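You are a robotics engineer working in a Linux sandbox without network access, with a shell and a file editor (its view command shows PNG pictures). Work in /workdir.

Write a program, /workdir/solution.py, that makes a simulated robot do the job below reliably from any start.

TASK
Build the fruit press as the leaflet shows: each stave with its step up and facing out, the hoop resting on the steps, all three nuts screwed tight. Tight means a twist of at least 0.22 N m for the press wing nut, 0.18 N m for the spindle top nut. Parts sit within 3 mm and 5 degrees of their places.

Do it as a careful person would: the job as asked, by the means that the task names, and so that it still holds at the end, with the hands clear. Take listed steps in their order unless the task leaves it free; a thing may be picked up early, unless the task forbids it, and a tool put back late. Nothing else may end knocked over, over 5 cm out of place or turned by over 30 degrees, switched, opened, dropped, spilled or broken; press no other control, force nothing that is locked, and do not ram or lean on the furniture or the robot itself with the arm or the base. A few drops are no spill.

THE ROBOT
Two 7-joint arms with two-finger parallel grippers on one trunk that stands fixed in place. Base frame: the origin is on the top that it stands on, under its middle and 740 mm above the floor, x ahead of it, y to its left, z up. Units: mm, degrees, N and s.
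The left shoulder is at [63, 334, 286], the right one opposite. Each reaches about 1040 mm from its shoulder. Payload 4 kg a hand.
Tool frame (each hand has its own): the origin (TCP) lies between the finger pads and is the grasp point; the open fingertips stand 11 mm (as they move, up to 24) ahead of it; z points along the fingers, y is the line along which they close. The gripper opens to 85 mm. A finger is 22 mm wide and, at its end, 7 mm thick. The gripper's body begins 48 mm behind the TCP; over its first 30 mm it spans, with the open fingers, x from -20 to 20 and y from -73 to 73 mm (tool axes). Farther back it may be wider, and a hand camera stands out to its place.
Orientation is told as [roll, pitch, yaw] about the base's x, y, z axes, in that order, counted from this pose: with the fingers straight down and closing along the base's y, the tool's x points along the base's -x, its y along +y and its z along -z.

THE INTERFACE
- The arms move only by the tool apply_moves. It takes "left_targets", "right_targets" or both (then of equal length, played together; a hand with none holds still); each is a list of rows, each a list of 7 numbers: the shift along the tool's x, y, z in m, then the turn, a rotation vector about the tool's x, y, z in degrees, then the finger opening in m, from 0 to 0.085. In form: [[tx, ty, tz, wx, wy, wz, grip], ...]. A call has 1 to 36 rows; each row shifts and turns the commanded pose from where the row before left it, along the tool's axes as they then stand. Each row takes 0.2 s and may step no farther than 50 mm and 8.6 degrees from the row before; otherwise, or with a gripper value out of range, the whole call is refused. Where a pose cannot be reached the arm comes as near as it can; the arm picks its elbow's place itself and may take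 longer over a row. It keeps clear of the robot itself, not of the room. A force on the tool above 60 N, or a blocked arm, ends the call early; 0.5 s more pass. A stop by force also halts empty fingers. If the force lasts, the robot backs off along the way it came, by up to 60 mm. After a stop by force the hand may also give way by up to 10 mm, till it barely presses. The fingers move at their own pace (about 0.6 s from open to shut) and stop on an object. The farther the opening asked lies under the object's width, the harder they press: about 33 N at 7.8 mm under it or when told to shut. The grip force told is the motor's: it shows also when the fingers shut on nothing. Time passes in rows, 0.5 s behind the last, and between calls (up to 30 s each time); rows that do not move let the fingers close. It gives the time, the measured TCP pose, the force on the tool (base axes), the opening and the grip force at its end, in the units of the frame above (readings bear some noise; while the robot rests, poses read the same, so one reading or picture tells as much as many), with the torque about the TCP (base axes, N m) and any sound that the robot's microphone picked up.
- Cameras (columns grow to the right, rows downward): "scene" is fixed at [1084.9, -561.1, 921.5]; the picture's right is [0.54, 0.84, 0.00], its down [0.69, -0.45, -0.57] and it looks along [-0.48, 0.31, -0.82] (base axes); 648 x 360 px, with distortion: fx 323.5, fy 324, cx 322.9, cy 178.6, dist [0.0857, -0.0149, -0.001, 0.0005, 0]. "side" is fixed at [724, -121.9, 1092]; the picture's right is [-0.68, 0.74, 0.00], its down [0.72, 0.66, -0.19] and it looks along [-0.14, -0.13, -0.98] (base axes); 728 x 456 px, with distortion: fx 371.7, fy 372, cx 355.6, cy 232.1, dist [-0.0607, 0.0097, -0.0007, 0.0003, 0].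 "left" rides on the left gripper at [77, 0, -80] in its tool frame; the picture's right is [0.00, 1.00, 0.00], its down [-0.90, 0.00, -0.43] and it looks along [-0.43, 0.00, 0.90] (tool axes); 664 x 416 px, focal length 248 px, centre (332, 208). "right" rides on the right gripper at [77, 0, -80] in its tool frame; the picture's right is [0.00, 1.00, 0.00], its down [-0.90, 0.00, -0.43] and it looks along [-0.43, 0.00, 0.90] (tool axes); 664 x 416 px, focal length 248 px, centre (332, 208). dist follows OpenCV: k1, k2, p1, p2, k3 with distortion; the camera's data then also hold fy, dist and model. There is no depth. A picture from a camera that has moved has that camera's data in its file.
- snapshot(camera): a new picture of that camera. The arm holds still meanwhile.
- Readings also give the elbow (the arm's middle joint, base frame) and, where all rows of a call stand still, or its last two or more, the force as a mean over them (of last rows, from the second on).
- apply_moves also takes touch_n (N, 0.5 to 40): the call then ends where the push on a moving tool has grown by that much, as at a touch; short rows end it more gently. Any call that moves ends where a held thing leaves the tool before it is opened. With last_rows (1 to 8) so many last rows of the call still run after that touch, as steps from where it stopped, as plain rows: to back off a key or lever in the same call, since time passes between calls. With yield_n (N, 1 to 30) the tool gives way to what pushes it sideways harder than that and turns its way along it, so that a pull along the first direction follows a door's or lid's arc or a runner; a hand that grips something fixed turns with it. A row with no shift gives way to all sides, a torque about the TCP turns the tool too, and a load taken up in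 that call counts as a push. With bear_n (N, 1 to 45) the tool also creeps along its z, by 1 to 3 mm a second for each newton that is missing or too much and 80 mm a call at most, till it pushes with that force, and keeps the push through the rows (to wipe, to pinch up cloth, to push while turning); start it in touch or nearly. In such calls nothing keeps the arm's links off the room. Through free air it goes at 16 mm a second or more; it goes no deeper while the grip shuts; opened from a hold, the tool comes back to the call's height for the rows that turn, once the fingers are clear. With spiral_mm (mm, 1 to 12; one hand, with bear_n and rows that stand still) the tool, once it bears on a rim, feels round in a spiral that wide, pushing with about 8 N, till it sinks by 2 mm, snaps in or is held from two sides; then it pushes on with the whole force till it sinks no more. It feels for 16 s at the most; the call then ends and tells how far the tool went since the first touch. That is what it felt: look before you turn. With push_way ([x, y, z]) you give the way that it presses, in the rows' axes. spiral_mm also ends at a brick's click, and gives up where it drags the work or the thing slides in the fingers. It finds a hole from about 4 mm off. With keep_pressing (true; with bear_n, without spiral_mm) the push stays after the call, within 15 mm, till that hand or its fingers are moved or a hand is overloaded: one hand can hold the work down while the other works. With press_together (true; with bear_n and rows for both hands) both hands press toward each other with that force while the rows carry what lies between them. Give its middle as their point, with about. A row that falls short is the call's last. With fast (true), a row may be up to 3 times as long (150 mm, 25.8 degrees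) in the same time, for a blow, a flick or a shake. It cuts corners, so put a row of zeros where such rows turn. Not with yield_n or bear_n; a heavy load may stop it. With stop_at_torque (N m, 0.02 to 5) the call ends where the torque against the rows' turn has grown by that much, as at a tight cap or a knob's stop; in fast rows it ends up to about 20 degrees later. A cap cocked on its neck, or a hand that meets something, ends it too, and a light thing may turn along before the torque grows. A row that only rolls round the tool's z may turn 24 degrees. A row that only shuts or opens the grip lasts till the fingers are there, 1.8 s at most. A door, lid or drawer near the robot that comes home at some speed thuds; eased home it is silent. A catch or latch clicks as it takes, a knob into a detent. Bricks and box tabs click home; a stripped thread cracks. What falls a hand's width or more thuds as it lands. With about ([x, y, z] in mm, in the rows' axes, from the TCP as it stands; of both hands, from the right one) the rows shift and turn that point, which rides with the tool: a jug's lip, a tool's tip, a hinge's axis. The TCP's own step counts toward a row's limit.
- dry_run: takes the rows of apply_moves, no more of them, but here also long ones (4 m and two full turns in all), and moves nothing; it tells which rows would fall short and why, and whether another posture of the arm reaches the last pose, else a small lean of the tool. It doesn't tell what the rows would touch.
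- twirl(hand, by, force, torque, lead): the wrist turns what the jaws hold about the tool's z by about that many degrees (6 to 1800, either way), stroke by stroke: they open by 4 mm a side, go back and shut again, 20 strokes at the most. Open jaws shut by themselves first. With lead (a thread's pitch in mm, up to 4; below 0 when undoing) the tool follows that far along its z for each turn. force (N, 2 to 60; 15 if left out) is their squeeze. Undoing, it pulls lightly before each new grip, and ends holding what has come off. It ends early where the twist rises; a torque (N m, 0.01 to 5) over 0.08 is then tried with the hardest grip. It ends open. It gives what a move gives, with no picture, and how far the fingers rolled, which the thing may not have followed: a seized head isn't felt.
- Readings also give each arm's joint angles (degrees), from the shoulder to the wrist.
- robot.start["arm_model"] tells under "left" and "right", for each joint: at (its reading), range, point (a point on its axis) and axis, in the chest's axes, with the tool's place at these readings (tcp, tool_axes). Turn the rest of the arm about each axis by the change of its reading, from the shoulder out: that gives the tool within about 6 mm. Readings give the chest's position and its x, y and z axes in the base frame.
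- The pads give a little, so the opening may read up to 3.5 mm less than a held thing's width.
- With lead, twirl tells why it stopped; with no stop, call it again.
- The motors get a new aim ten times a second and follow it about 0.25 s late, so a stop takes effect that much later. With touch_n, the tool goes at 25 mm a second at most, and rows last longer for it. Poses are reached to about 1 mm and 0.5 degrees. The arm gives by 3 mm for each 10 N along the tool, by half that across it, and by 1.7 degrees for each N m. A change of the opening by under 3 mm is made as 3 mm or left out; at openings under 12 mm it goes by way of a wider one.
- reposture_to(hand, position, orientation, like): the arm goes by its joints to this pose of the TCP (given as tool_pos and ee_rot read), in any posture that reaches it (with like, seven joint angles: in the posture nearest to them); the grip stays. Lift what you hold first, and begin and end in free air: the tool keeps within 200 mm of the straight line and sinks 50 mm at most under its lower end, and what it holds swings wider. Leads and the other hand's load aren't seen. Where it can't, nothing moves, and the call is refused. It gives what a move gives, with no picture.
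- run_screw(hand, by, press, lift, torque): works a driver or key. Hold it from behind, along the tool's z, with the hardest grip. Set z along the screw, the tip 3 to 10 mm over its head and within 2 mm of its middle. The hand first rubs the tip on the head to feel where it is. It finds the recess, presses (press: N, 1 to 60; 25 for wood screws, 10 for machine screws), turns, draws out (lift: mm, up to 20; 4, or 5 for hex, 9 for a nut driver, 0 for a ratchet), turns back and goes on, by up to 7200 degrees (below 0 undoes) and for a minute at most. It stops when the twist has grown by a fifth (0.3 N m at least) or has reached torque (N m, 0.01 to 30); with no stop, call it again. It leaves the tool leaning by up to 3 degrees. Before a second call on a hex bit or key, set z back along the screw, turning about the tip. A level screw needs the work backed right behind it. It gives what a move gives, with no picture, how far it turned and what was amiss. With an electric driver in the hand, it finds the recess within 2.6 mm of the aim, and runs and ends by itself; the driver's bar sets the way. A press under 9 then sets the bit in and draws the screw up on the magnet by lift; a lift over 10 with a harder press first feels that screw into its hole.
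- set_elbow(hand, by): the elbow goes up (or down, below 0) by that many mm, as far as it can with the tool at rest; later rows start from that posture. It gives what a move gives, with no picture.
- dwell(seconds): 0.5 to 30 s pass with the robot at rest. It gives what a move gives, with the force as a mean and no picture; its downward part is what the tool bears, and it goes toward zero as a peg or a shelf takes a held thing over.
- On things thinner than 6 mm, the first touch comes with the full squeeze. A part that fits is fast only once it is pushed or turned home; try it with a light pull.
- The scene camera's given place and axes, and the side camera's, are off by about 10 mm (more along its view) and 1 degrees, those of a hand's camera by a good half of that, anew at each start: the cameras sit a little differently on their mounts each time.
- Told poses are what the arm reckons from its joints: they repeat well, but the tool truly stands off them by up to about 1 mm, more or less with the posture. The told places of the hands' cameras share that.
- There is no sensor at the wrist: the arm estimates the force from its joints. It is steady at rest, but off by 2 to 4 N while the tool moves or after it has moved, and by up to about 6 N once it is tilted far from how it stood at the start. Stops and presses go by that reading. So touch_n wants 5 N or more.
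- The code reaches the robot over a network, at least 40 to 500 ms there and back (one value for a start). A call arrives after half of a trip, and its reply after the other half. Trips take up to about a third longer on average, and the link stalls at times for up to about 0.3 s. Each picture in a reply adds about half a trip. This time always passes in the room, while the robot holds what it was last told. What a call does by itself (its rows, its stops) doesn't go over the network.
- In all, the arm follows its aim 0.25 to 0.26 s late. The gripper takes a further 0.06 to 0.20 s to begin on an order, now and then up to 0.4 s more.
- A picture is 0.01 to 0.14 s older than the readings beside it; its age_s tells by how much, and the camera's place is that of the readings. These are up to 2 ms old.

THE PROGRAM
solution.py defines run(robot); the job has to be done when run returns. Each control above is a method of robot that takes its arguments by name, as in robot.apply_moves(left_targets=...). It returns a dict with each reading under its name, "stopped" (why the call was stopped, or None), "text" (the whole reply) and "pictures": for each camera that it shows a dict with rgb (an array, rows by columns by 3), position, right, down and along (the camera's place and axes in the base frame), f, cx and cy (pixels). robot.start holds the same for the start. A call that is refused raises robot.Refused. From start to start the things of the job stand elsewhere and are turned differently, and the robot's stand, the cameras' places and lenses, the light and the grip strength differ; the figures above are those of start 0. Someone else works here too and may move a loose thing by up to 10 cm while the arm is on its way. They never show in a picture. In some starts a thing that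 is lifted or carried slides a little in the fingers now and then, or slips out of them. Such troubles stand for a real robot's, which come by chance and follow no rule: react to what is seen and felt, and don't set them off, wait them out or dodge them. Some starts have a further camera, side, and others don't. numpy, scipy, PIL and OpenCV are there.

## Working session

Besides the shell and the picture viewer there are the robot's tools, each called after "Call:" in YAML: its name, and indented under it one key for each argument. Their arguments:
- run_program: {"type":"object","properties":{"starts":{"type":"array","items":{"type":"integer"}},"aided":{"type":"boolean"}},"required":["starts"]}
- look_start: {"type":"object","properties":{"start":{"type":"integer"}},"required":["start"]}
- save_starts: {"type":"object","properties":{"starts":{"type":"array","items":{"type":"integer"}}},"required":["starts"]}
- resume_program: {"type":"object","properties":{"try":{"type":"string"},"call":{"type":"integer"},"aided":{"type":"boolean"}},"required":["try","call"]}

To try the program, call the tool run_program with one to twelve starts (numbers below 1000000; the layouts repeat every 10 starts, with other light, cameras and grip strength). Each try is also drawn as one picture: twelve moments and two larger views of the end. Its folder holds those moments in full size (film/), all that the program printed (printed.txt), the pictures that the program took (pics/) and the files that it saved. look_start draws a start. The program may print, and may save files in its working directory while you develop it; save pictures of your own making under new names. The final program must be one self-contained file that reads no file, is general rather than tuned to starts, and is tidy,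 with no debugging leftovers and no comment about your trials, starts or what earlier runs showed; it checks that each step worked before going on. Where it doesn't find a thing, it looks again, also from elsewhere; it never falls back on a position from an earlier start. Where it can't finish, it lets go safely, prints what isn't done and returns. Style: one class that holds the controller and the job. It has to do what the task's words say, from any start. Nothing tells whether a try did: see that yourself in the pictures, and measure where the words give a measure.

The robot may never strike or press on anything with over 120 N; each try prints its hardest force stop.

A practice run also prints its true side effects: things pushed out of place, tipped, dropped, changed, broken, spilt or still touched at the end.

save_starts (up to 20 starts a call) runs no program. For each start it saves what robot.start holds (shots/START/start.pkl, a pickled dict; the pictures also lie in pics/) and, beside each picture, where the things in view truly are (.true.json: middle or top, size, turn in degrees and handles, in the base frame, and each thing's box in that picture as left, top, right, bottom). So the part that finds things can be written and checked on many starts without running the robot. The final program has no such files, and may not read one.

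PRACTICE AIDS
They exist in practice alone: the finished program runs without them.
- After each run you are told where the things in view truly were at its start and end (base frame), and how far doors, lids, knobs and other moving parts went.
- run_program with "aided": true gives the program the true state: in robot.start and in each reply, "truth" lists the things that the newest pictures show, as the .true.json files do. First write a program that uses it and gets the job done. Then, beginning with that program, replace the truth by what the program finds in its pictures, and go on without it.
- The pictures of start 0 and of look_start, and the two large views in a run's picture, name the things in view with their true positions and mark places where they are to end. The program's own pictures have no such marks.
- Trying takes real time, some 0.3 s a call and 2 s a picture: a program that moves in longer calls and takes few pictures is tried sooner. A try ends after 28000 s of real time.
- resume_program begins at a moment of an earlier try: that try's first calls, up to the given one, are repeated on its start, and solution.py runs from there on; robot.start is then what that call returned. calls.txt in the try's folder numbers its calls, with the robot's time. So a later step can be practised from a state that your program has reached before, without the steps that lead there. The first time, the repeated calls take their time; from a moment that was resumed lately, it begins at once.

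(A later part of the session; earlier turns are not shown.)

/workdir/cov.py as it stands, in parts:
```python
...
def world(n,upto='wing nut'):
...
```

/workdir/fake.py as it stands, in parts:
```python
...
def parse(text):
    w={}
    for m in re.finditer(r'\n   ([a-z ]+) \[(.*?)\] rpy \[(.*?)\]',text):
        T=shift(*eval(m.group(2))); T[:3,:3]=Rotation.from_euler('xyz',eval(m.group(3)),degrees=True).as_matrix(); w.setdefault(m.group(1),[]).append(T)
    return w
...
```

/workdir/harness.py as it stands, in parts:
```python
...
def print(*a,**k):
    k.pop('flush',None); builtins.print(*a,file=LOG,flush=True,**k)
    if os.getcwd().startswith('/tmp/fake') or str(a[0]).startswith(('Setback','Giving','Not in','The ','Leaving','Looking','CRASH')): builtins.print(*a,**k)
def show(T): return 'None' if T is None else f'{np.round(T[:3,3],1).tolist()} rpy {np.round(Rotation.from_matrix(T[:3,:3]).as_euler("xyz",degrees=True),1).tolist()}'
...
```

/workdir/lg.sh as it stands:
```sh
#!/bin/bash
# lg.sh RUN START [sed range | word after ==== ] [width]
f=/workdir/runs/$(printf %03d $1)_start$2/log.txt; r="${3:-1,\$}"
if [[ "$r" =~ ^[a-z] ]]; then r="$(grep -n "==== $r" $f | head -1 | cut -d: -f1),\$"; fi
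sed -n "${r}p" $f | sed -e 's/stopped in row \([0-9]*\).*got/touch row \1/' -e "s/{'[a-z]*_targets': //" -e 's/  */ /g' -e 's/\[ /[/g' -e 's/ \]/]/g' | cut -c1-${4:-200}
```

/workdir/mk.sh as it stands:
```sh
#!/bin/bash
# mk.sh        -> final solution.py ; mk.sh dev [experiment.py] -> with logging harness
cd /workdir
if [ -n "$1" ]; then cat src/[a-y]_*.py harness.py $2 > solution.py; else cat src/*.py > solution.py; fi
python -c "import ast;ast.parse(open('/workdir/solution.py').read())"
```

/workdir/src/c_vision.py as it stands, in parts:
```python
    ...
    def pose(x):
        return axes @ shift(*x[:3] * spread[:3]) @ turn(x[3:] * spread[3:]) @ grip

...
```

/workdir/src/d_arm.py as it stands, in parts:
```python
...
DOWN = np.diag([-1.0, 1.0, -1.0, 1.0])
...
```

```bash
cd /workdir && export OMP_NUM_THREADS=1 && ./mk.sh dev && (time python fake.py 6 > /tmp/f6.txt 2>&1 &  time python fake.py 9 > /tmp/f9.txt 2>&1; wait) 2>&1 | grep real; for n in 6 9; do grep -E "^(PLAN|Setback|Giving|Not in|The |Leaving|Looking|Trace|.*Error|   !!|====)" /tmp/f$n.txt | cut -c1-190; done
```

```text
real	2m32.415s
real	2m40.515s
==== ring: call 29, t51.4, real 3 s, cpu 3 s, 169 MB
PLAN ring left final True score -2.8 w24.5 grip [39.0, 32.7, 30.8] rpy [-0.0, -10.0, -54.0] tilt 10->10 to [368.5, 131.3, 30.0] rpy [0.0, 0.0, -138.0] 8.7s
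==== stave: call 52, t86.8, real 23 s, cpu 23 s, 169 MB
PLAN stave left final True score 2.4 w12 grip [0.3, 0.0, 82.5] rpy [0.0, 8.0, 0.0] tilt 8->8 to [393.5, 174.6, 30.0] rpy [0.0, 0.0, 150.0] 0.8s
==== stave: call 69, t104.9, real 25 s, cpu 25 s, 169 MB
PLAN stave left final True score 4.0 w12 grip [-0.3, 0.0, 82.5] rpy [0.0, 8.0, 180.0] tilt 8->8 to [335.0, 168.5, 30.0] rpy [0.0, 0.0, -138.0] 1.8s
==== stave: call 83, t125.8, real 28 s, cpu 28 s, 169 MB
PLAN stave left final True score 2.4 w12 grip [-0.3, 0.0, 82.5] rpy [0.0, -8.0, 0.0] tilt 8->8 to [322.8, 111.0, 30.0] rpy [0.0, 0.0, -66.0] 1.1s
==== stave: call 98, t148.6, real 29 s, cpu 29 s, 169 MB
PLAN stave left final True score 2.5 w12 grip [0.0, 0.0, 90.5] rpy [0.0, 0.0, 180.0] tilt 0->0 to [363.3, 181.0, 30.0] rpy [0.0, 0.0, -174.0] 0.7s
==== stave: call 112, t170.5, real 31 s, cpu 30 s, 169 MB
PLAN stave left final True score 2.4 w12 grip [0.0, 0.0, 90.5] rpy [0.0, 0.0, 0.0] tilt 0->0 to [319.6, 141.7, 30.0] rpy [0.0, 0.0, -102.0] 0.8s
==== stave: call 126, t192.2, real 32 s, cpu 32 s, 169 MB
PLAN stave left final True score 2.9 w12 grip [4.3, 0.0, 81.9] rpy [0.0, -8.0, 180.0] tilt 8->8 to [343.5, 88.0, 30.0] rpy [0.0, 0.0, -30.0] 0.7s
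==== stave: call 140, t210.5, real 33 s, cpu 33 s, 169 MB
PLAN stave left final True score 4.7 w12 grip [0.0, 0.0, 82.5] rpy [0.0, 0.0, 180.0] tilt 0->0 to [402.0, 94.1, 30.0] rpy [0.0, 0.0, 42.0] 1.4s
==== stave: call 154, t229.6, real 35 s, cpu 35 s, 169 MB
PLAN stave left final True score 3.1 w12 grip [-4.3, 0.0, 81.9] rpy [0.0, -8.0, 0.0] tilt 8->8 to [414.2, 151.6, 30.0] rpy [0.0, 0.0, 114.0] 1.0s
==== stave: call 168, t250.3, real 37 s, cpu 37 s, 169 MB
PLAN stave left final True score 2.9 w12 grip [0.0, 0.0, 90.5] rpy [0.0, 0.0, 180.0] tilt 0->0 to [373.7, 81.6, 30.0] rpy [0.0, 0.0, 6.0] 0.7s
==== stave: call 182, t268.6, real 38 s, cpu 38 s, 169 MB
PLAN stave left final True score 2.9 w12 grip [0.0, 0.0, 82.5] rpy [0.0, 0.0, 0.0] tilt 0->0 to [417.4, 120.9, 30.0] rpy [0.0, 0.0, 78.0] 0.8s
==== hoop: call 196, t286.9, real 39 s, cpu 39 s, 169 MB
PLAN hoop left final True score 1.3 w4 grip [53.5, 0.0, 43.4] rpy [0.0, 0.0, -90.0] tilt 0->0 to [368.5, 131.3, 118.0] rpy [0.0, 0.0, 162.0] 4.9s
==== plunger: call 216, t314.6, real 46 s, cpu 45 s, 169 MB
PLAN plunger left final False score -4.2 w26 grip [-2.6, 0.0, 91.7] rpy [0.0, -15.0, 0.0] tilt 15->15 to [528.5, 31.3, 0.0] rpy [0.0, 0.0, 40.0] 4.8s
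PLAN plunger left final True score 1.8 w26 grip [0.0, 0.0, 97.0] rpy [0.0, 0.0, 180.0] tilt 0->0 to [368.5, 131.3, 30.0] rpy [0.0, 0.0, 82.0] 3.3s
==== beam: call 254, t364.3, real 57 s, cpu 56 s, 169 MB
PLAN beam left final True score 4.7 w10 grip [0.0, 0.0, 86.0] rpy [0.0, 0.0, -90.0] tilt 0->0 to [368.5, 131.3, 170.0] rpy [0.0, 0.0, -138.0] 0.3s
==== wing nut: call 269, t384.5, real 58 s, cpu 57 s, 169 MB
PLAN wing nut left final False score -9.8 w42 grip [0.0, 18.1, 18.7] rpy [0.0, 80.0, 90.0] tilt 7->62 to [468.5, -28.7, 2.7] rpy [18.0, 0.0, -30.0] 10.1s
PLAN wing nut left final True score 4.3 w42 grip [0.0, 0.0, 28.9] rpy [0.0, 0.0, -90.0] tilt 18->0 to [307.6, 76.4, 186.0] rpy [0.0, 0.0, -138.0] 3.3s
==== wing nut: call 345, t607.2, real 75 s, cpu 74 s, 218 MB
PLAN wing nut left final False score -26.2 w11 grip [7.2, 26.4, 5.5] rpy [90.0, 0.0, 150.0] tilt 12->30 to [285.5, -68.5, 26.3] rpy [90.0, 0.0, -48.6] 39.3s
PLAN wing nut left final False score -4.9 w42 grip [0.0, -11.6, 22.2] rpy [0.0, 60.0, -90.0] tilt 30->60 to [468.5, -28.7, 0.0] rpy [0.0, 0.0, 150.0] 13.8s
PLAN wing nut left final True score 4.7 w42 grip [0.0, 0.0, 28.9] rpy [0.0, 0.0, -90.0] tilt 0->0 to [429.4, 186.2, 186.0] rpy [0.0, 0.0, -138.0] 3.2s
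==== bar: call 436, t845.3, real 137 s, cpu 134 s, 300 MB
PLAN bar left final False score -15.2 w27.6 grip [0.0, 19.6, 26.5] rpy [0.0, 45.0, 90.0] tilt 45->45 to [428.5, -48.7, 0.0] rpy [0.0, 0.0, 120.0] 1.5s
PLAN bar left final True score 3.1 w27.6 grip [0.0, 0.0, 25.9] rpy [0.0, 0.0, 0.0] tilt 0->0 to [368.5, 131.3, 230.5] rpy [0.0, 0.0, 42.0] 0.5s
==== top nut: call 474, t895.0, real 143 s, cpu 139 s, 300 MB
PLAN top nut left final True score 4.7 w27 grip [0.0, 0.0, 29.0] rpy [0.0, 0.0, 0.0] tilt 0->0 to [368.5, 131.3, 242.5] rpy [0.0, 0.0, 42.0] 5.3s
The press is built and its three nuts are tight.
==== ring: call 29, t51.2, real 3 s, cpu 3 s, 170 MB
PLAN ring left final True score -2.8 w24.5 grip [39.0, 32.7, 30.8] rpy [-0.0, -10.0, -54.0] tilt 10->10 to [367.0, 129.9, 30.0] rpy [0.0, 0.0, -135.9] 8.8s
==== stave: call 51, t88.8, real 22 s, cpu 22 s, 170 MB
PLAN stave left final True score 2.4 w12 grip [0.3, 0.0, 82.5] rpy [0.0, 8.0, 0.0] tilt 8->8 to [390.4, 174.1, 30.0] rpy [0.0, 0.0, 152.1] 0.9s
==== stave: call 68, t106.9, real 25 s, cpu 25 s, 170 MB
PLAN stave left final True score 4.1 w12 grip [0.0, 0.0, 82.5] rpy [0.0, 0.0, 180.0] tilt 0->0 to [332.2, 165.8, 30.0] rpy [0.0, 0.0, -135.9] 1.5s
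==== stave: call 82, t128.8, real 27 s, cpu 27 s, 170 MB
PLAN stave left final True score 2.4 w12 grip [-0.3, 0.0, 82.5] rpy [0.0, 8.0, 180.0] tilt 8->8 to [322.1, 107.9, 30.0] rpy [0.0, 0.0, -63.9] 0.9s
==== stave: call 96, t150.7, real 29 s, cpu 29 s, 170 MB
PLAN stave left final True score 2.5 w12 grip [0.0, 0.0, 90.5] rpy [0.0, 0.0, 180.0] tilt 0->0 to [360.0, 179.4, 30.0] rpy [0.0, 0.0, -171.9] 0.8s
==== stave: call 110, t173.6, real 30 s, cpu 30 s, 170 MB
PLAN stave left final True score 2.4 w12 grip [0.0, 0.0, 90.5] rpy [0.0, 0.0, 0.0] tilt 0->0 to [317.7, 138.5, 30.0] rpy [0.0, 0.0, -99.9] 0.7s
==== stave: call 124, t195.3, real 31 s, cpu 31 s, 170 MB
PLAN stave left final True score 3.0 w12 grip [4.3, 0.0, 81.9] rpy [0.0, -8.0, 180.0] tilt 8->8 to [343.6, 85.7, 30.0] rpy [0.0, 0.0, -27.9] 0.9s
==== stave: call 138, t213.8, real 33 s, cpu 33 s, 170 MB
PLAN stave left final True score 4.7 w12 grip [0.0, 0.0, 82.5] rpy [0.0, 0.0, 0.0] tilt 0->0 to [401.8, 94.0, 30.0] rpy [0.0, 0.0, 44.1] 1.4s
==== stave: call 152, t232.1, real 35 s, cpu 34 s, 170 MB
PLAN stave left final True score 3.1 w12 grip [-4.3, 0.0, 81.9] rpy [0.0, -8.0, 0.0] tilt 8->8 to [411.9, 151.9, 30.0] rpy [0.0, 0.0, 116.1] 1.0s
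==== stave: call 166, t249.4, real 36 s, cpu 36 s, 170 MB
PLAN stave left final True score 2.9 w12 grip [0.0, 0.0, 90.5] rpy [0.0, 0.0, 180.0] tilt 0->0 to [374.0, 80.4, 30.0] rpy [0.0, 0.0, 8.1] 0.8s
==== stave: call 180, t267.3, real 37 s, cpu 37 s, 170 MB
PLAN stave left final True score 2.9 w12 grip [0.0, 0.0, 82.5] rpy [0.0, 0.0, 0.0] tilt 0->0 to [416.3, 121.3, 30.0] rpy [0.0, 0.0, 80.1] 1.1s
==== hoop: call 194, t285.4, real 38 s, cpu 38 s, 170 MB
PLAN hoop left final True score 1.2 w4 grip [53.5, 0.0, 43.4] rpy [0.0, 0.0, -90.0] tilt 3->0 to [367.0, 129.9, 118.0] rpy [0.0, 0.0, 164.1] 4.9s
==== plunger: call 214, t313.9, real 45 s, cpu 44 s, 170 MB
PLAN plunger left final True score 1.7 w26 grip [0.0, 0.0, 97.0] rpy [0.0, 0.0, 0.0] tilt 3->0 to [367.0, 129.9, 30.0] rpy [0.0, 0.0, 64.1] 2.0s
==== beam: call 234, t346.8, real 48 s, cpu 47 s, 170 MB
PLAN beam left final True score 4.7 w10 grip [0.0, 0.0, 86.0] rpy [0.0, 0.0, -90.0] tilt 0->0 to [367.0, 129.9, 170.0] rpy [0.0, 0.0, -135.9] 0.4s
==== wing nut: call 249, t370.6, real 49 s, cpu 48 s, 170 MB
PLAN wing nut left final False score -9.1 w42 grip [0.0, -19.6, 19.0] rpy [0.0, 80.0, -90.0] tilt 13->62 to [467.0, -30.1, 2.7] rpy [-18.0, 0.0, -30.0] 8.8s
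PLAN wing nut left final True score 4.3 w42 grip [0.0, 0.0, 28.9] rpy [0.0, 0.0, -90.0] tilt 18->0 to [308.1, 72.8, 186.0] rpy [0.0, 0.0, -135.9] 3.7s
==== wing nut: call 323, t574.7, real 65 s, cpu 63 s, 215 MB
PLAN wing nut left final True score 4.7 w42 grip [0.0, 0.0, 28.9] rpy [0.0, 0.0, -90.0] tilt 0->0 to [425.9, 187.0, 186.0] rpy [0.0, 0.0, -135.9] 3.1s
==== bar: call 380, t760.8, real 70 s, cpu 68 s, 215 MB
PLAN bar right final False score -17.9 w27.6 grip [0.0, 17.5, 28.7] rpy [0.0, -30.0, -90.0] tilt 33->30 to [467.0, -30.1, 0.0] rpy [0.0, 0.0, 0.0] 1.1s
PLAN bar right final True score 2.9 w27.6 grip [0.0, 0.0, 25.9] rpy [0.0, 0.0, 0.0] tilt 0->0 to [367.0, 129.9, 230.5] rpy [0.0, 0.0, -135.9] 0.4s
==== top nut: call 420, t813.6, real 75 s, cpu 73 s, 215 MB
PLAN top nut left final False score -26.0 w27 grip [-16.0, 0.0, 1.3] rpy [180.0, -60.0, 180.0] tilt 44->30 to [467.0, -30.1, 13.4] rpy [150.0, 90.0, 0.0] 57.6s
PLAN top nut left final False score -7.4 w27 grip [-14.8, 0.0, 25.3] rpy [0.0, -45.0, 0.0] tilt 45->30 to [467.0, -30.1, 2.1] rpy [0.0, 15.0, 30.0] 11.0s
PLAN top nut left final True score 4.0 w27 grip [0.0, 0.0, 29.0] rpy [0.0, 0.0, 0.0] tilt 15->0 to [367.0, 129.9, 242.5] rpy [0.0, 0.0, 44.1] 7.5s
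The press is built and its three nuts are tight.
```

```bash
cd /workdir && export OMP_NUM_THREADS=1 && cat t30.py && cat > t32.py <<'E'
from cov import *
d=world(5)
p=d.upper_parts[3]
p.pose=parse('\n   a [114.2, -348.9, 8.6] rpy [89.9, -19.4, 32.8]')['a'][0]
builtins.print(show(d.upper_parts[4].pose))
import time
for f in (d.plan_proper,d.plan_push,d.plan_rough):
    t=time.time(); m=f(p); builtins.print(f.__name__,m.score,f'{time.time()-t:.1f}s')
    if m.score>-np.inf: builtins.print(m.hand,show(m.source@m.grip.pose@DOWN),show(m.target))
E
timeout 550 python t32.py 2>&1 | tail -20
```

```text
"""offline: finder on run 021 first surveys"""
import os,sys,glob,json,pickle,time
os.makedirs('/tmp/fake',exist_ok=True); os.chdir('/tmp/fake'); sys.path.insert(0,'/workdir')
from solution import *
import tool
run=int(sys.argv[1])
for s in map(int,sys.argv[2:]):
    st=pickle.load(open(f'/workdir/shots/{s%10}/start.pkl','rb')); d=Dev(Record(start=st)); t=time.time()
    n=0
    for l in open(tool.rd(run,s)+'/log.txt'):
        if 'match' in l: break
        n+=' snap ' in l
    vs=[tool.load(run,s,k) for k in range(n)]
    V={h:[v for v in vs if v.hand==h] for h in HANDS}
    for h in HANDS: d.mounts[h]=inverse(V[h][0].told)@V[h][0].pose
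    print('START',s); d.calibrate(V); d.find_parts(vs); print('time',time.time()-t)
[129.0, -252.0, 8.8] rpy [90.0, 17.0, 150.0]
plan_proper -inf 0.3s
plan_push -inf 5.1s
plan_rough -inf 4.4s
```

```bash
cd /workdir && cat worlds/5.txt | head -30; ./lg.sh 21 45 wing 220 | grep -E "^(PLAN|EXAM|Setback|Giving|====|WORLD|   wing)" | head -60; ./lg.sh 21 41 wing 220 | grep -E "^(PLAN|EXAM|Setback|Giving|====|WORLD|   wing)" | head -60
```

```text
WORLD 
   base [550.7, -169.0, 0.0] rpy [0.0, 0.0, 0.0] 
   rack [270.7, -222.2, 0.0] rpy [0.0, 0.0, -0.9] 
   mat [835.8, -229.6, 0.0] rpy [0.0, 0.0, 0.1] 
   leaflet [806.6, -53.9, 0.0] rpy [0.0, 0.0, -3.5] 
   ring [825.7, -156.1, 8.0] rpy [0.0, -0.0, 0.1] 
   hoop [685.0, -353.3, 4.8] rpy [1.9, -4.5, -0.0] 
   plunger [827.9, -276.1, 8.0] rpy [0.0, 0.0, 0.0] 
   beam [272.4, -115.2, 53.6] rpy [0.0, 0.0, -0.9] 
   wing nut [136.6, -339.8, 16.8] rpy [90.0, -16.0, 80.3]
   wing nut [129.0, -252.0, 8.8] rpy [90.0, 17.0, 150.0]
   bar [321.4, -395.8, 13.8] rpy [90.0, -0.0, 157.8] 
   top nut [935.9, -377.0, 2.4] rpy [8.3, -15.5, -1.2]
==== wing nut: call 281, t644.2, real 993 s, cpu 98 s, 200 MB
EXAMINED wing nut True [136.7, -339.6, 16.8] rpy [90.1, -7.2, 81.9]
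PLAN wing nut right final False score -12.6 w42 grip [0.0, -20.1, 22.6] rpy [0.0, 50.0, -90.0] tilt 41->32 to [370.6, 50.2, 2.7] rpy [-18.0, 0.0, -120.0] 1.9s
Setback with the wing nut: the fingers did not get hold of it.
EXAMINED wing nut True [137.3, -339.5, 17.4] rpy [89.6, -21.8, 27.6]
PLAN wing nut right final False score -11.0 w42 grip [0.0, 13.9, 31.7] rpy [0.0, -20.0, -90.0] tilt 71->20 to [370.6, 50.2, 0.0] rpy [0.0, 0.0, -30.0] 3.4s
Setback with the wing nut: the hand was stopped on its way.
PLAN wing nut right final False score -2.1 w26.0R grip [15.8, 22.9, 18.7] rpy [-8.4, 41.3, 62.6] tilt 48->48 to [361.0, 53.2, 10.4] rpy [89.6, -21.8, 72.6] 7.2s
Setback with the wing nut: the hand was stopped on its way.
PLAN wing nut right final False score -2.7 w18.0R grip [20.4, 18.9, 2.9] rpy [78.9, 37.0, 104.0] tilt 48->48 to [367.5, 40.6, 10.4] rpy [89.6, -21.8, 162.6] 6.9s
Setback with the wing nut: the fingers did not get hold of it.
EXAMINED wing nut True [114.2, -348.9, 8.6] rpy [89.9, -19.4, 32.8]
EXAMINED wing nut True [114.2, -348.9, 8.6] rpy [89.9, -19.4, 32.8]
Setback with the wing nut: no grip brings it to its place.
EXAMINED wing nut True [114.3, -349.0, 8.7] rpy [89.1, -20.1, 32.9]
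Setback with the wing nut: no grip brings it to its place.
EXAMINED wing nut True [114.4, -349.1, 8.8] rpy [90.3, -19.7, 32.5]
Setback with the wing nut: no grip brings it to its place.
EXAMINED wing nut True [114.3, -349.1, 8.8] rpy [89.8, -19.8, 32.7]
Setback with the wing nut: no grip brings it to its place.
EXAMINED wing nut True [114.3, -348.9, 9.0] rpy [90.8, -19.6, 33.1]
Setback with the wing nut: no grip brings it to its place.
EXAMINED wing nut True [114.2, -348.9, 8.8] rpy [90.1, -19.5, 33.1]
Setback with the wing nut: no grip brings it to its place.
EXAMINED wing nut True [114.1, -349.0, 9.0] rpy [90.7, -19.7, 33.1]
Setback with the wing nut: no grip brings it to its place.
EXAMINED wing nut True [114.1, -349.1, 9.0] rpy [90.6, -20.0, 32.8]
Setback with the wing nut: no grip brings it to its place.
Giving up: the wing nut would not go in.
==== end 893.6 real 1344 cpu 209
==== wing nut: call 313, t623.5, real 954 s, cpu 104 s, 200 MB
EXAMINED wing nut True [202.2, -236.1, 18.5] rpy [-92.8, -22.7, 14.3]
PLAN wing nut left final False score -0.9 w22.0R grip [14.1, -17.7, 7.0] rpy [115.3, -43.2, 1.0] tilt 16->16 to [383.2, 45.5, 16.5] rpy [-92.8, -22.7, 14.3] 4.7s
EXAMINED wing nut True [383.3, 49.3, 8.6] rpy [89.9, 19.0, -153.7]
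PLAN wing nut left final False score -21.6 w17.2 grip [0.0, 22.4, 8.6] rpy [-90.0, 0.0, 0.0] tilt 19->0 to [207.7, -257.9, 26.3] rpy [90.0, 0.0, 89.5] 44.1s
EXAMINED wing nut True [206.3, -258.6, 23.9] rpy [90.0, -0.0, 89.6]
PLAN wing nut left final False score -7.2 w42 grip [0.0, 14.2, 23.7] rpy [0.0, -60.0, -90.0] tilt 30->42 to [380.9, 55.2, 2.7] rpy [18.0, 0.0, 120.0] 10.0s
EXAMINED wing nut True [381.5, 54.9, 0.0] rpy [-0.0, -0.0, -58.9]
PLAN wing nut left final True score 3.0 w42 grip [0.0, 0.0, 28.9] rpy [0.0, 0.0, 90.0] tilt 0->0 to [479.0, -168.4, 186.0] rpy [0.0, 0.0, 92.5] 3.3s
==== wing nut: call 422, t942.5, real 1596 s, cpu 166 s, 233 MB
EXAMINED wing nut True [350.7, -391.7, 9.1] rpy [-90.5, -20.2, 31.3]
PLAN wing nut left final False score -1.2 w20.0R grip [16.2, -23.7, 7.2] rpy [34.8, -57.1, 88.4] tilt 32->32 to [430.8, 30.1, 10.1] rpy [-90.5, -20.2, -58.7] 4.6s
Setback with the wing nut: the fingers did not get hold of it.
EXAMINED wing nut True [351.5, -392.8, 8.7] rpy [90.4, 18.2, -160.5]
PLAN wing nut left final False score -1.0 w20.0R grip [-16.4, 22.9, 4.4] rpy [-48.2, 59.4, 81.1] tilt 32->32 to [442.6, 25.8, 9.7] rpy [90.4, 18.2, -160.5] 4.7s
Setback with the wing nut: the fingers did not get hold of it.
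EXAMINED wing nut True [350.7, -390.7, 8.7] rpy [-89.2, -19.7, 4.3]
PLAN wing nut left final False score -0.4 w22.0R grip [8.2, -22.0, 6.4] rpy [51.8, -43.7, 67.9] tilt 32->32 to [440.1, 25.3, 9.7] rpy [-89.2, -19.7, 4.3] 5.3s
Setback with the wing nut: the hand was stopped on its way.
EXAMINED wing nut False None
WORLD 
WORLD 
EXAMINED wing nut False None
EXAMINED wing nut False None
EXAMINED wing nut False None
Setback with the wing nut: it is nowhere to be seen.
Setback with the wing nut: found no clear way for the hand.
Setback with the wing nut: found no clear way for the hand.
Setback with the wing nut: found no clear way for the hand.
Setback with the wing nut: found no clear way for the hand.
Setback with the wing nut: found no clear way for the hand.
Setback with the wing nut: found no clear way for the hand.
Setback with the wing nut: found no clear way for the hand.
Setback with the wing nut: found no clear way for the hand.
Giving up: the wing nut would not go in.
==== end 1223.2 real 1949 cpu 268
```

```bash
cd /workdir && export OMP_NUM_THREADS=1 && cat > t33.py <<'E'
from cov import *
import time
d=world(5)
p=d.upper_parts[3]
for txt in ['[136.7, -339.6, 16.8] rpy [90.1, -7.2, 81.9]','[122, -360, 8.6] rpy [89.9, -19.4, 32.8]','[350.7, -391.7, 9.1] rpy [-90.5, -20.2, 31.3]','[202.2, -236.1, 18.5] rpy [-92.8, -22.7, 14.3]']:
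  p.pose=parse('\n   a '+txt)['a'][0]; builtins.print(txt)
  for f in (d.plan_push,):
    t=time.time(); m=f(p); builtins.print(f.__name__,m.score,f'{time.time()-t:.1f}s')
    if m.score>-np.inf: builtins.print(m.hand,show(m.source@m.grip.pose@DOWN),show(m.target))
E
(timeout 550 python t33.py 2>&1 | tail -20) & (timeout 550 python t30.py 21 41 46 49 48 2>&1 | grep -vE "^      (refit|match)" | cut -c1-150 > /tmp/t30.txt); wait; cat /tmp/t30.txt
```

```text
[136.7, -339.6, 16.8] rpy [90.1, -7.2, 81.9]
plan_push -1.0493059011311872 3.2s
right [160.1, -377.5, 36.1] rpy [38.1, -31.7, 66.5] [128.4, -292.3, 16.8] rpy [90.1, -7.2, 81.9]
[122, -360, 8.6] rpy [89.9, -19.4, 32.8]
plan_push -inf 0.1s
[350.7, -391.7, 9.1] rpy [-90.5, -20.2, 31.3]
plan_push -6.646650620198073 9.3s
right [369.8, -376.6, 31.6] rpy [38.1, 31.7, 162.6] [305.6, -375.3, 9.1] rpy [-90.5, -20.2, 31.3]
[202.2, -236.1, 18.5] rpy [-92.8, -22.7, 14.3]
plan_push -0.5242128679532946 7.2s
right [180.2, -209.1, 39.6] rpy [-38.1, 31.7, 50.2] [250.2, -236.1, 18.5] rpy [-92.8, -22.7, 14.3]
START 41
WORLD 
   base [560.3, -165.1, 0.0] rpy [0.0, 0.0, 2.9] 
   rack [265.7, -224.2, 0.0] rpy [0.0, 0.0, -0.1] 
   mat [845.0, -230.1, 0.0] rpy [0.0, 0.0, -2.1] 
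   leaflet [835.7, -30.7, 0.0] rpy [0.0, 0.0, -2.4] 
   ring [839.2, -156.2, 5.0] rpy [-0.0, -0.0, -2.1] 
   hoop [791.9, -335.2, 5.4] rpy [0.0, -0.0, -0.0] 
   plunger [932.9, -270.6, 8.0] rpy [0.0, 0.0, 45.0] 
   beam [265.9, -117.2, 53.6] rpy [0.0, 0.0, -0.1] 
   wing nut [351.3, -391.9, 8.6] rpy [90.0, 17.0, -149.8] 
   wing nut [205.5, -235.3, 16.8] rpy [90.0, 0.0, -167.5] 
   bar [197.4, -351.7, 5.2] rpy [-0.0, -0.0, 171.3] 
   top nut [980.6, -361.1, 3.3] rpy [-10.3, -22.2, 1.9]
time 41.96343398094177
Traceback (most recent call last):
  File "/workdir/t30.py", line 15, in <module>
    for h in HANDS: d.mounts[h]=inverse(V[h][0].told)@V[h][0].pose
                                        ~~~~^^^
IndexError: list index out of range
```

```bash
cd /workdir && ./mk.sh dev && rm -rf src_old5 && cp -r src src_old5
```

```text
(no output)
```

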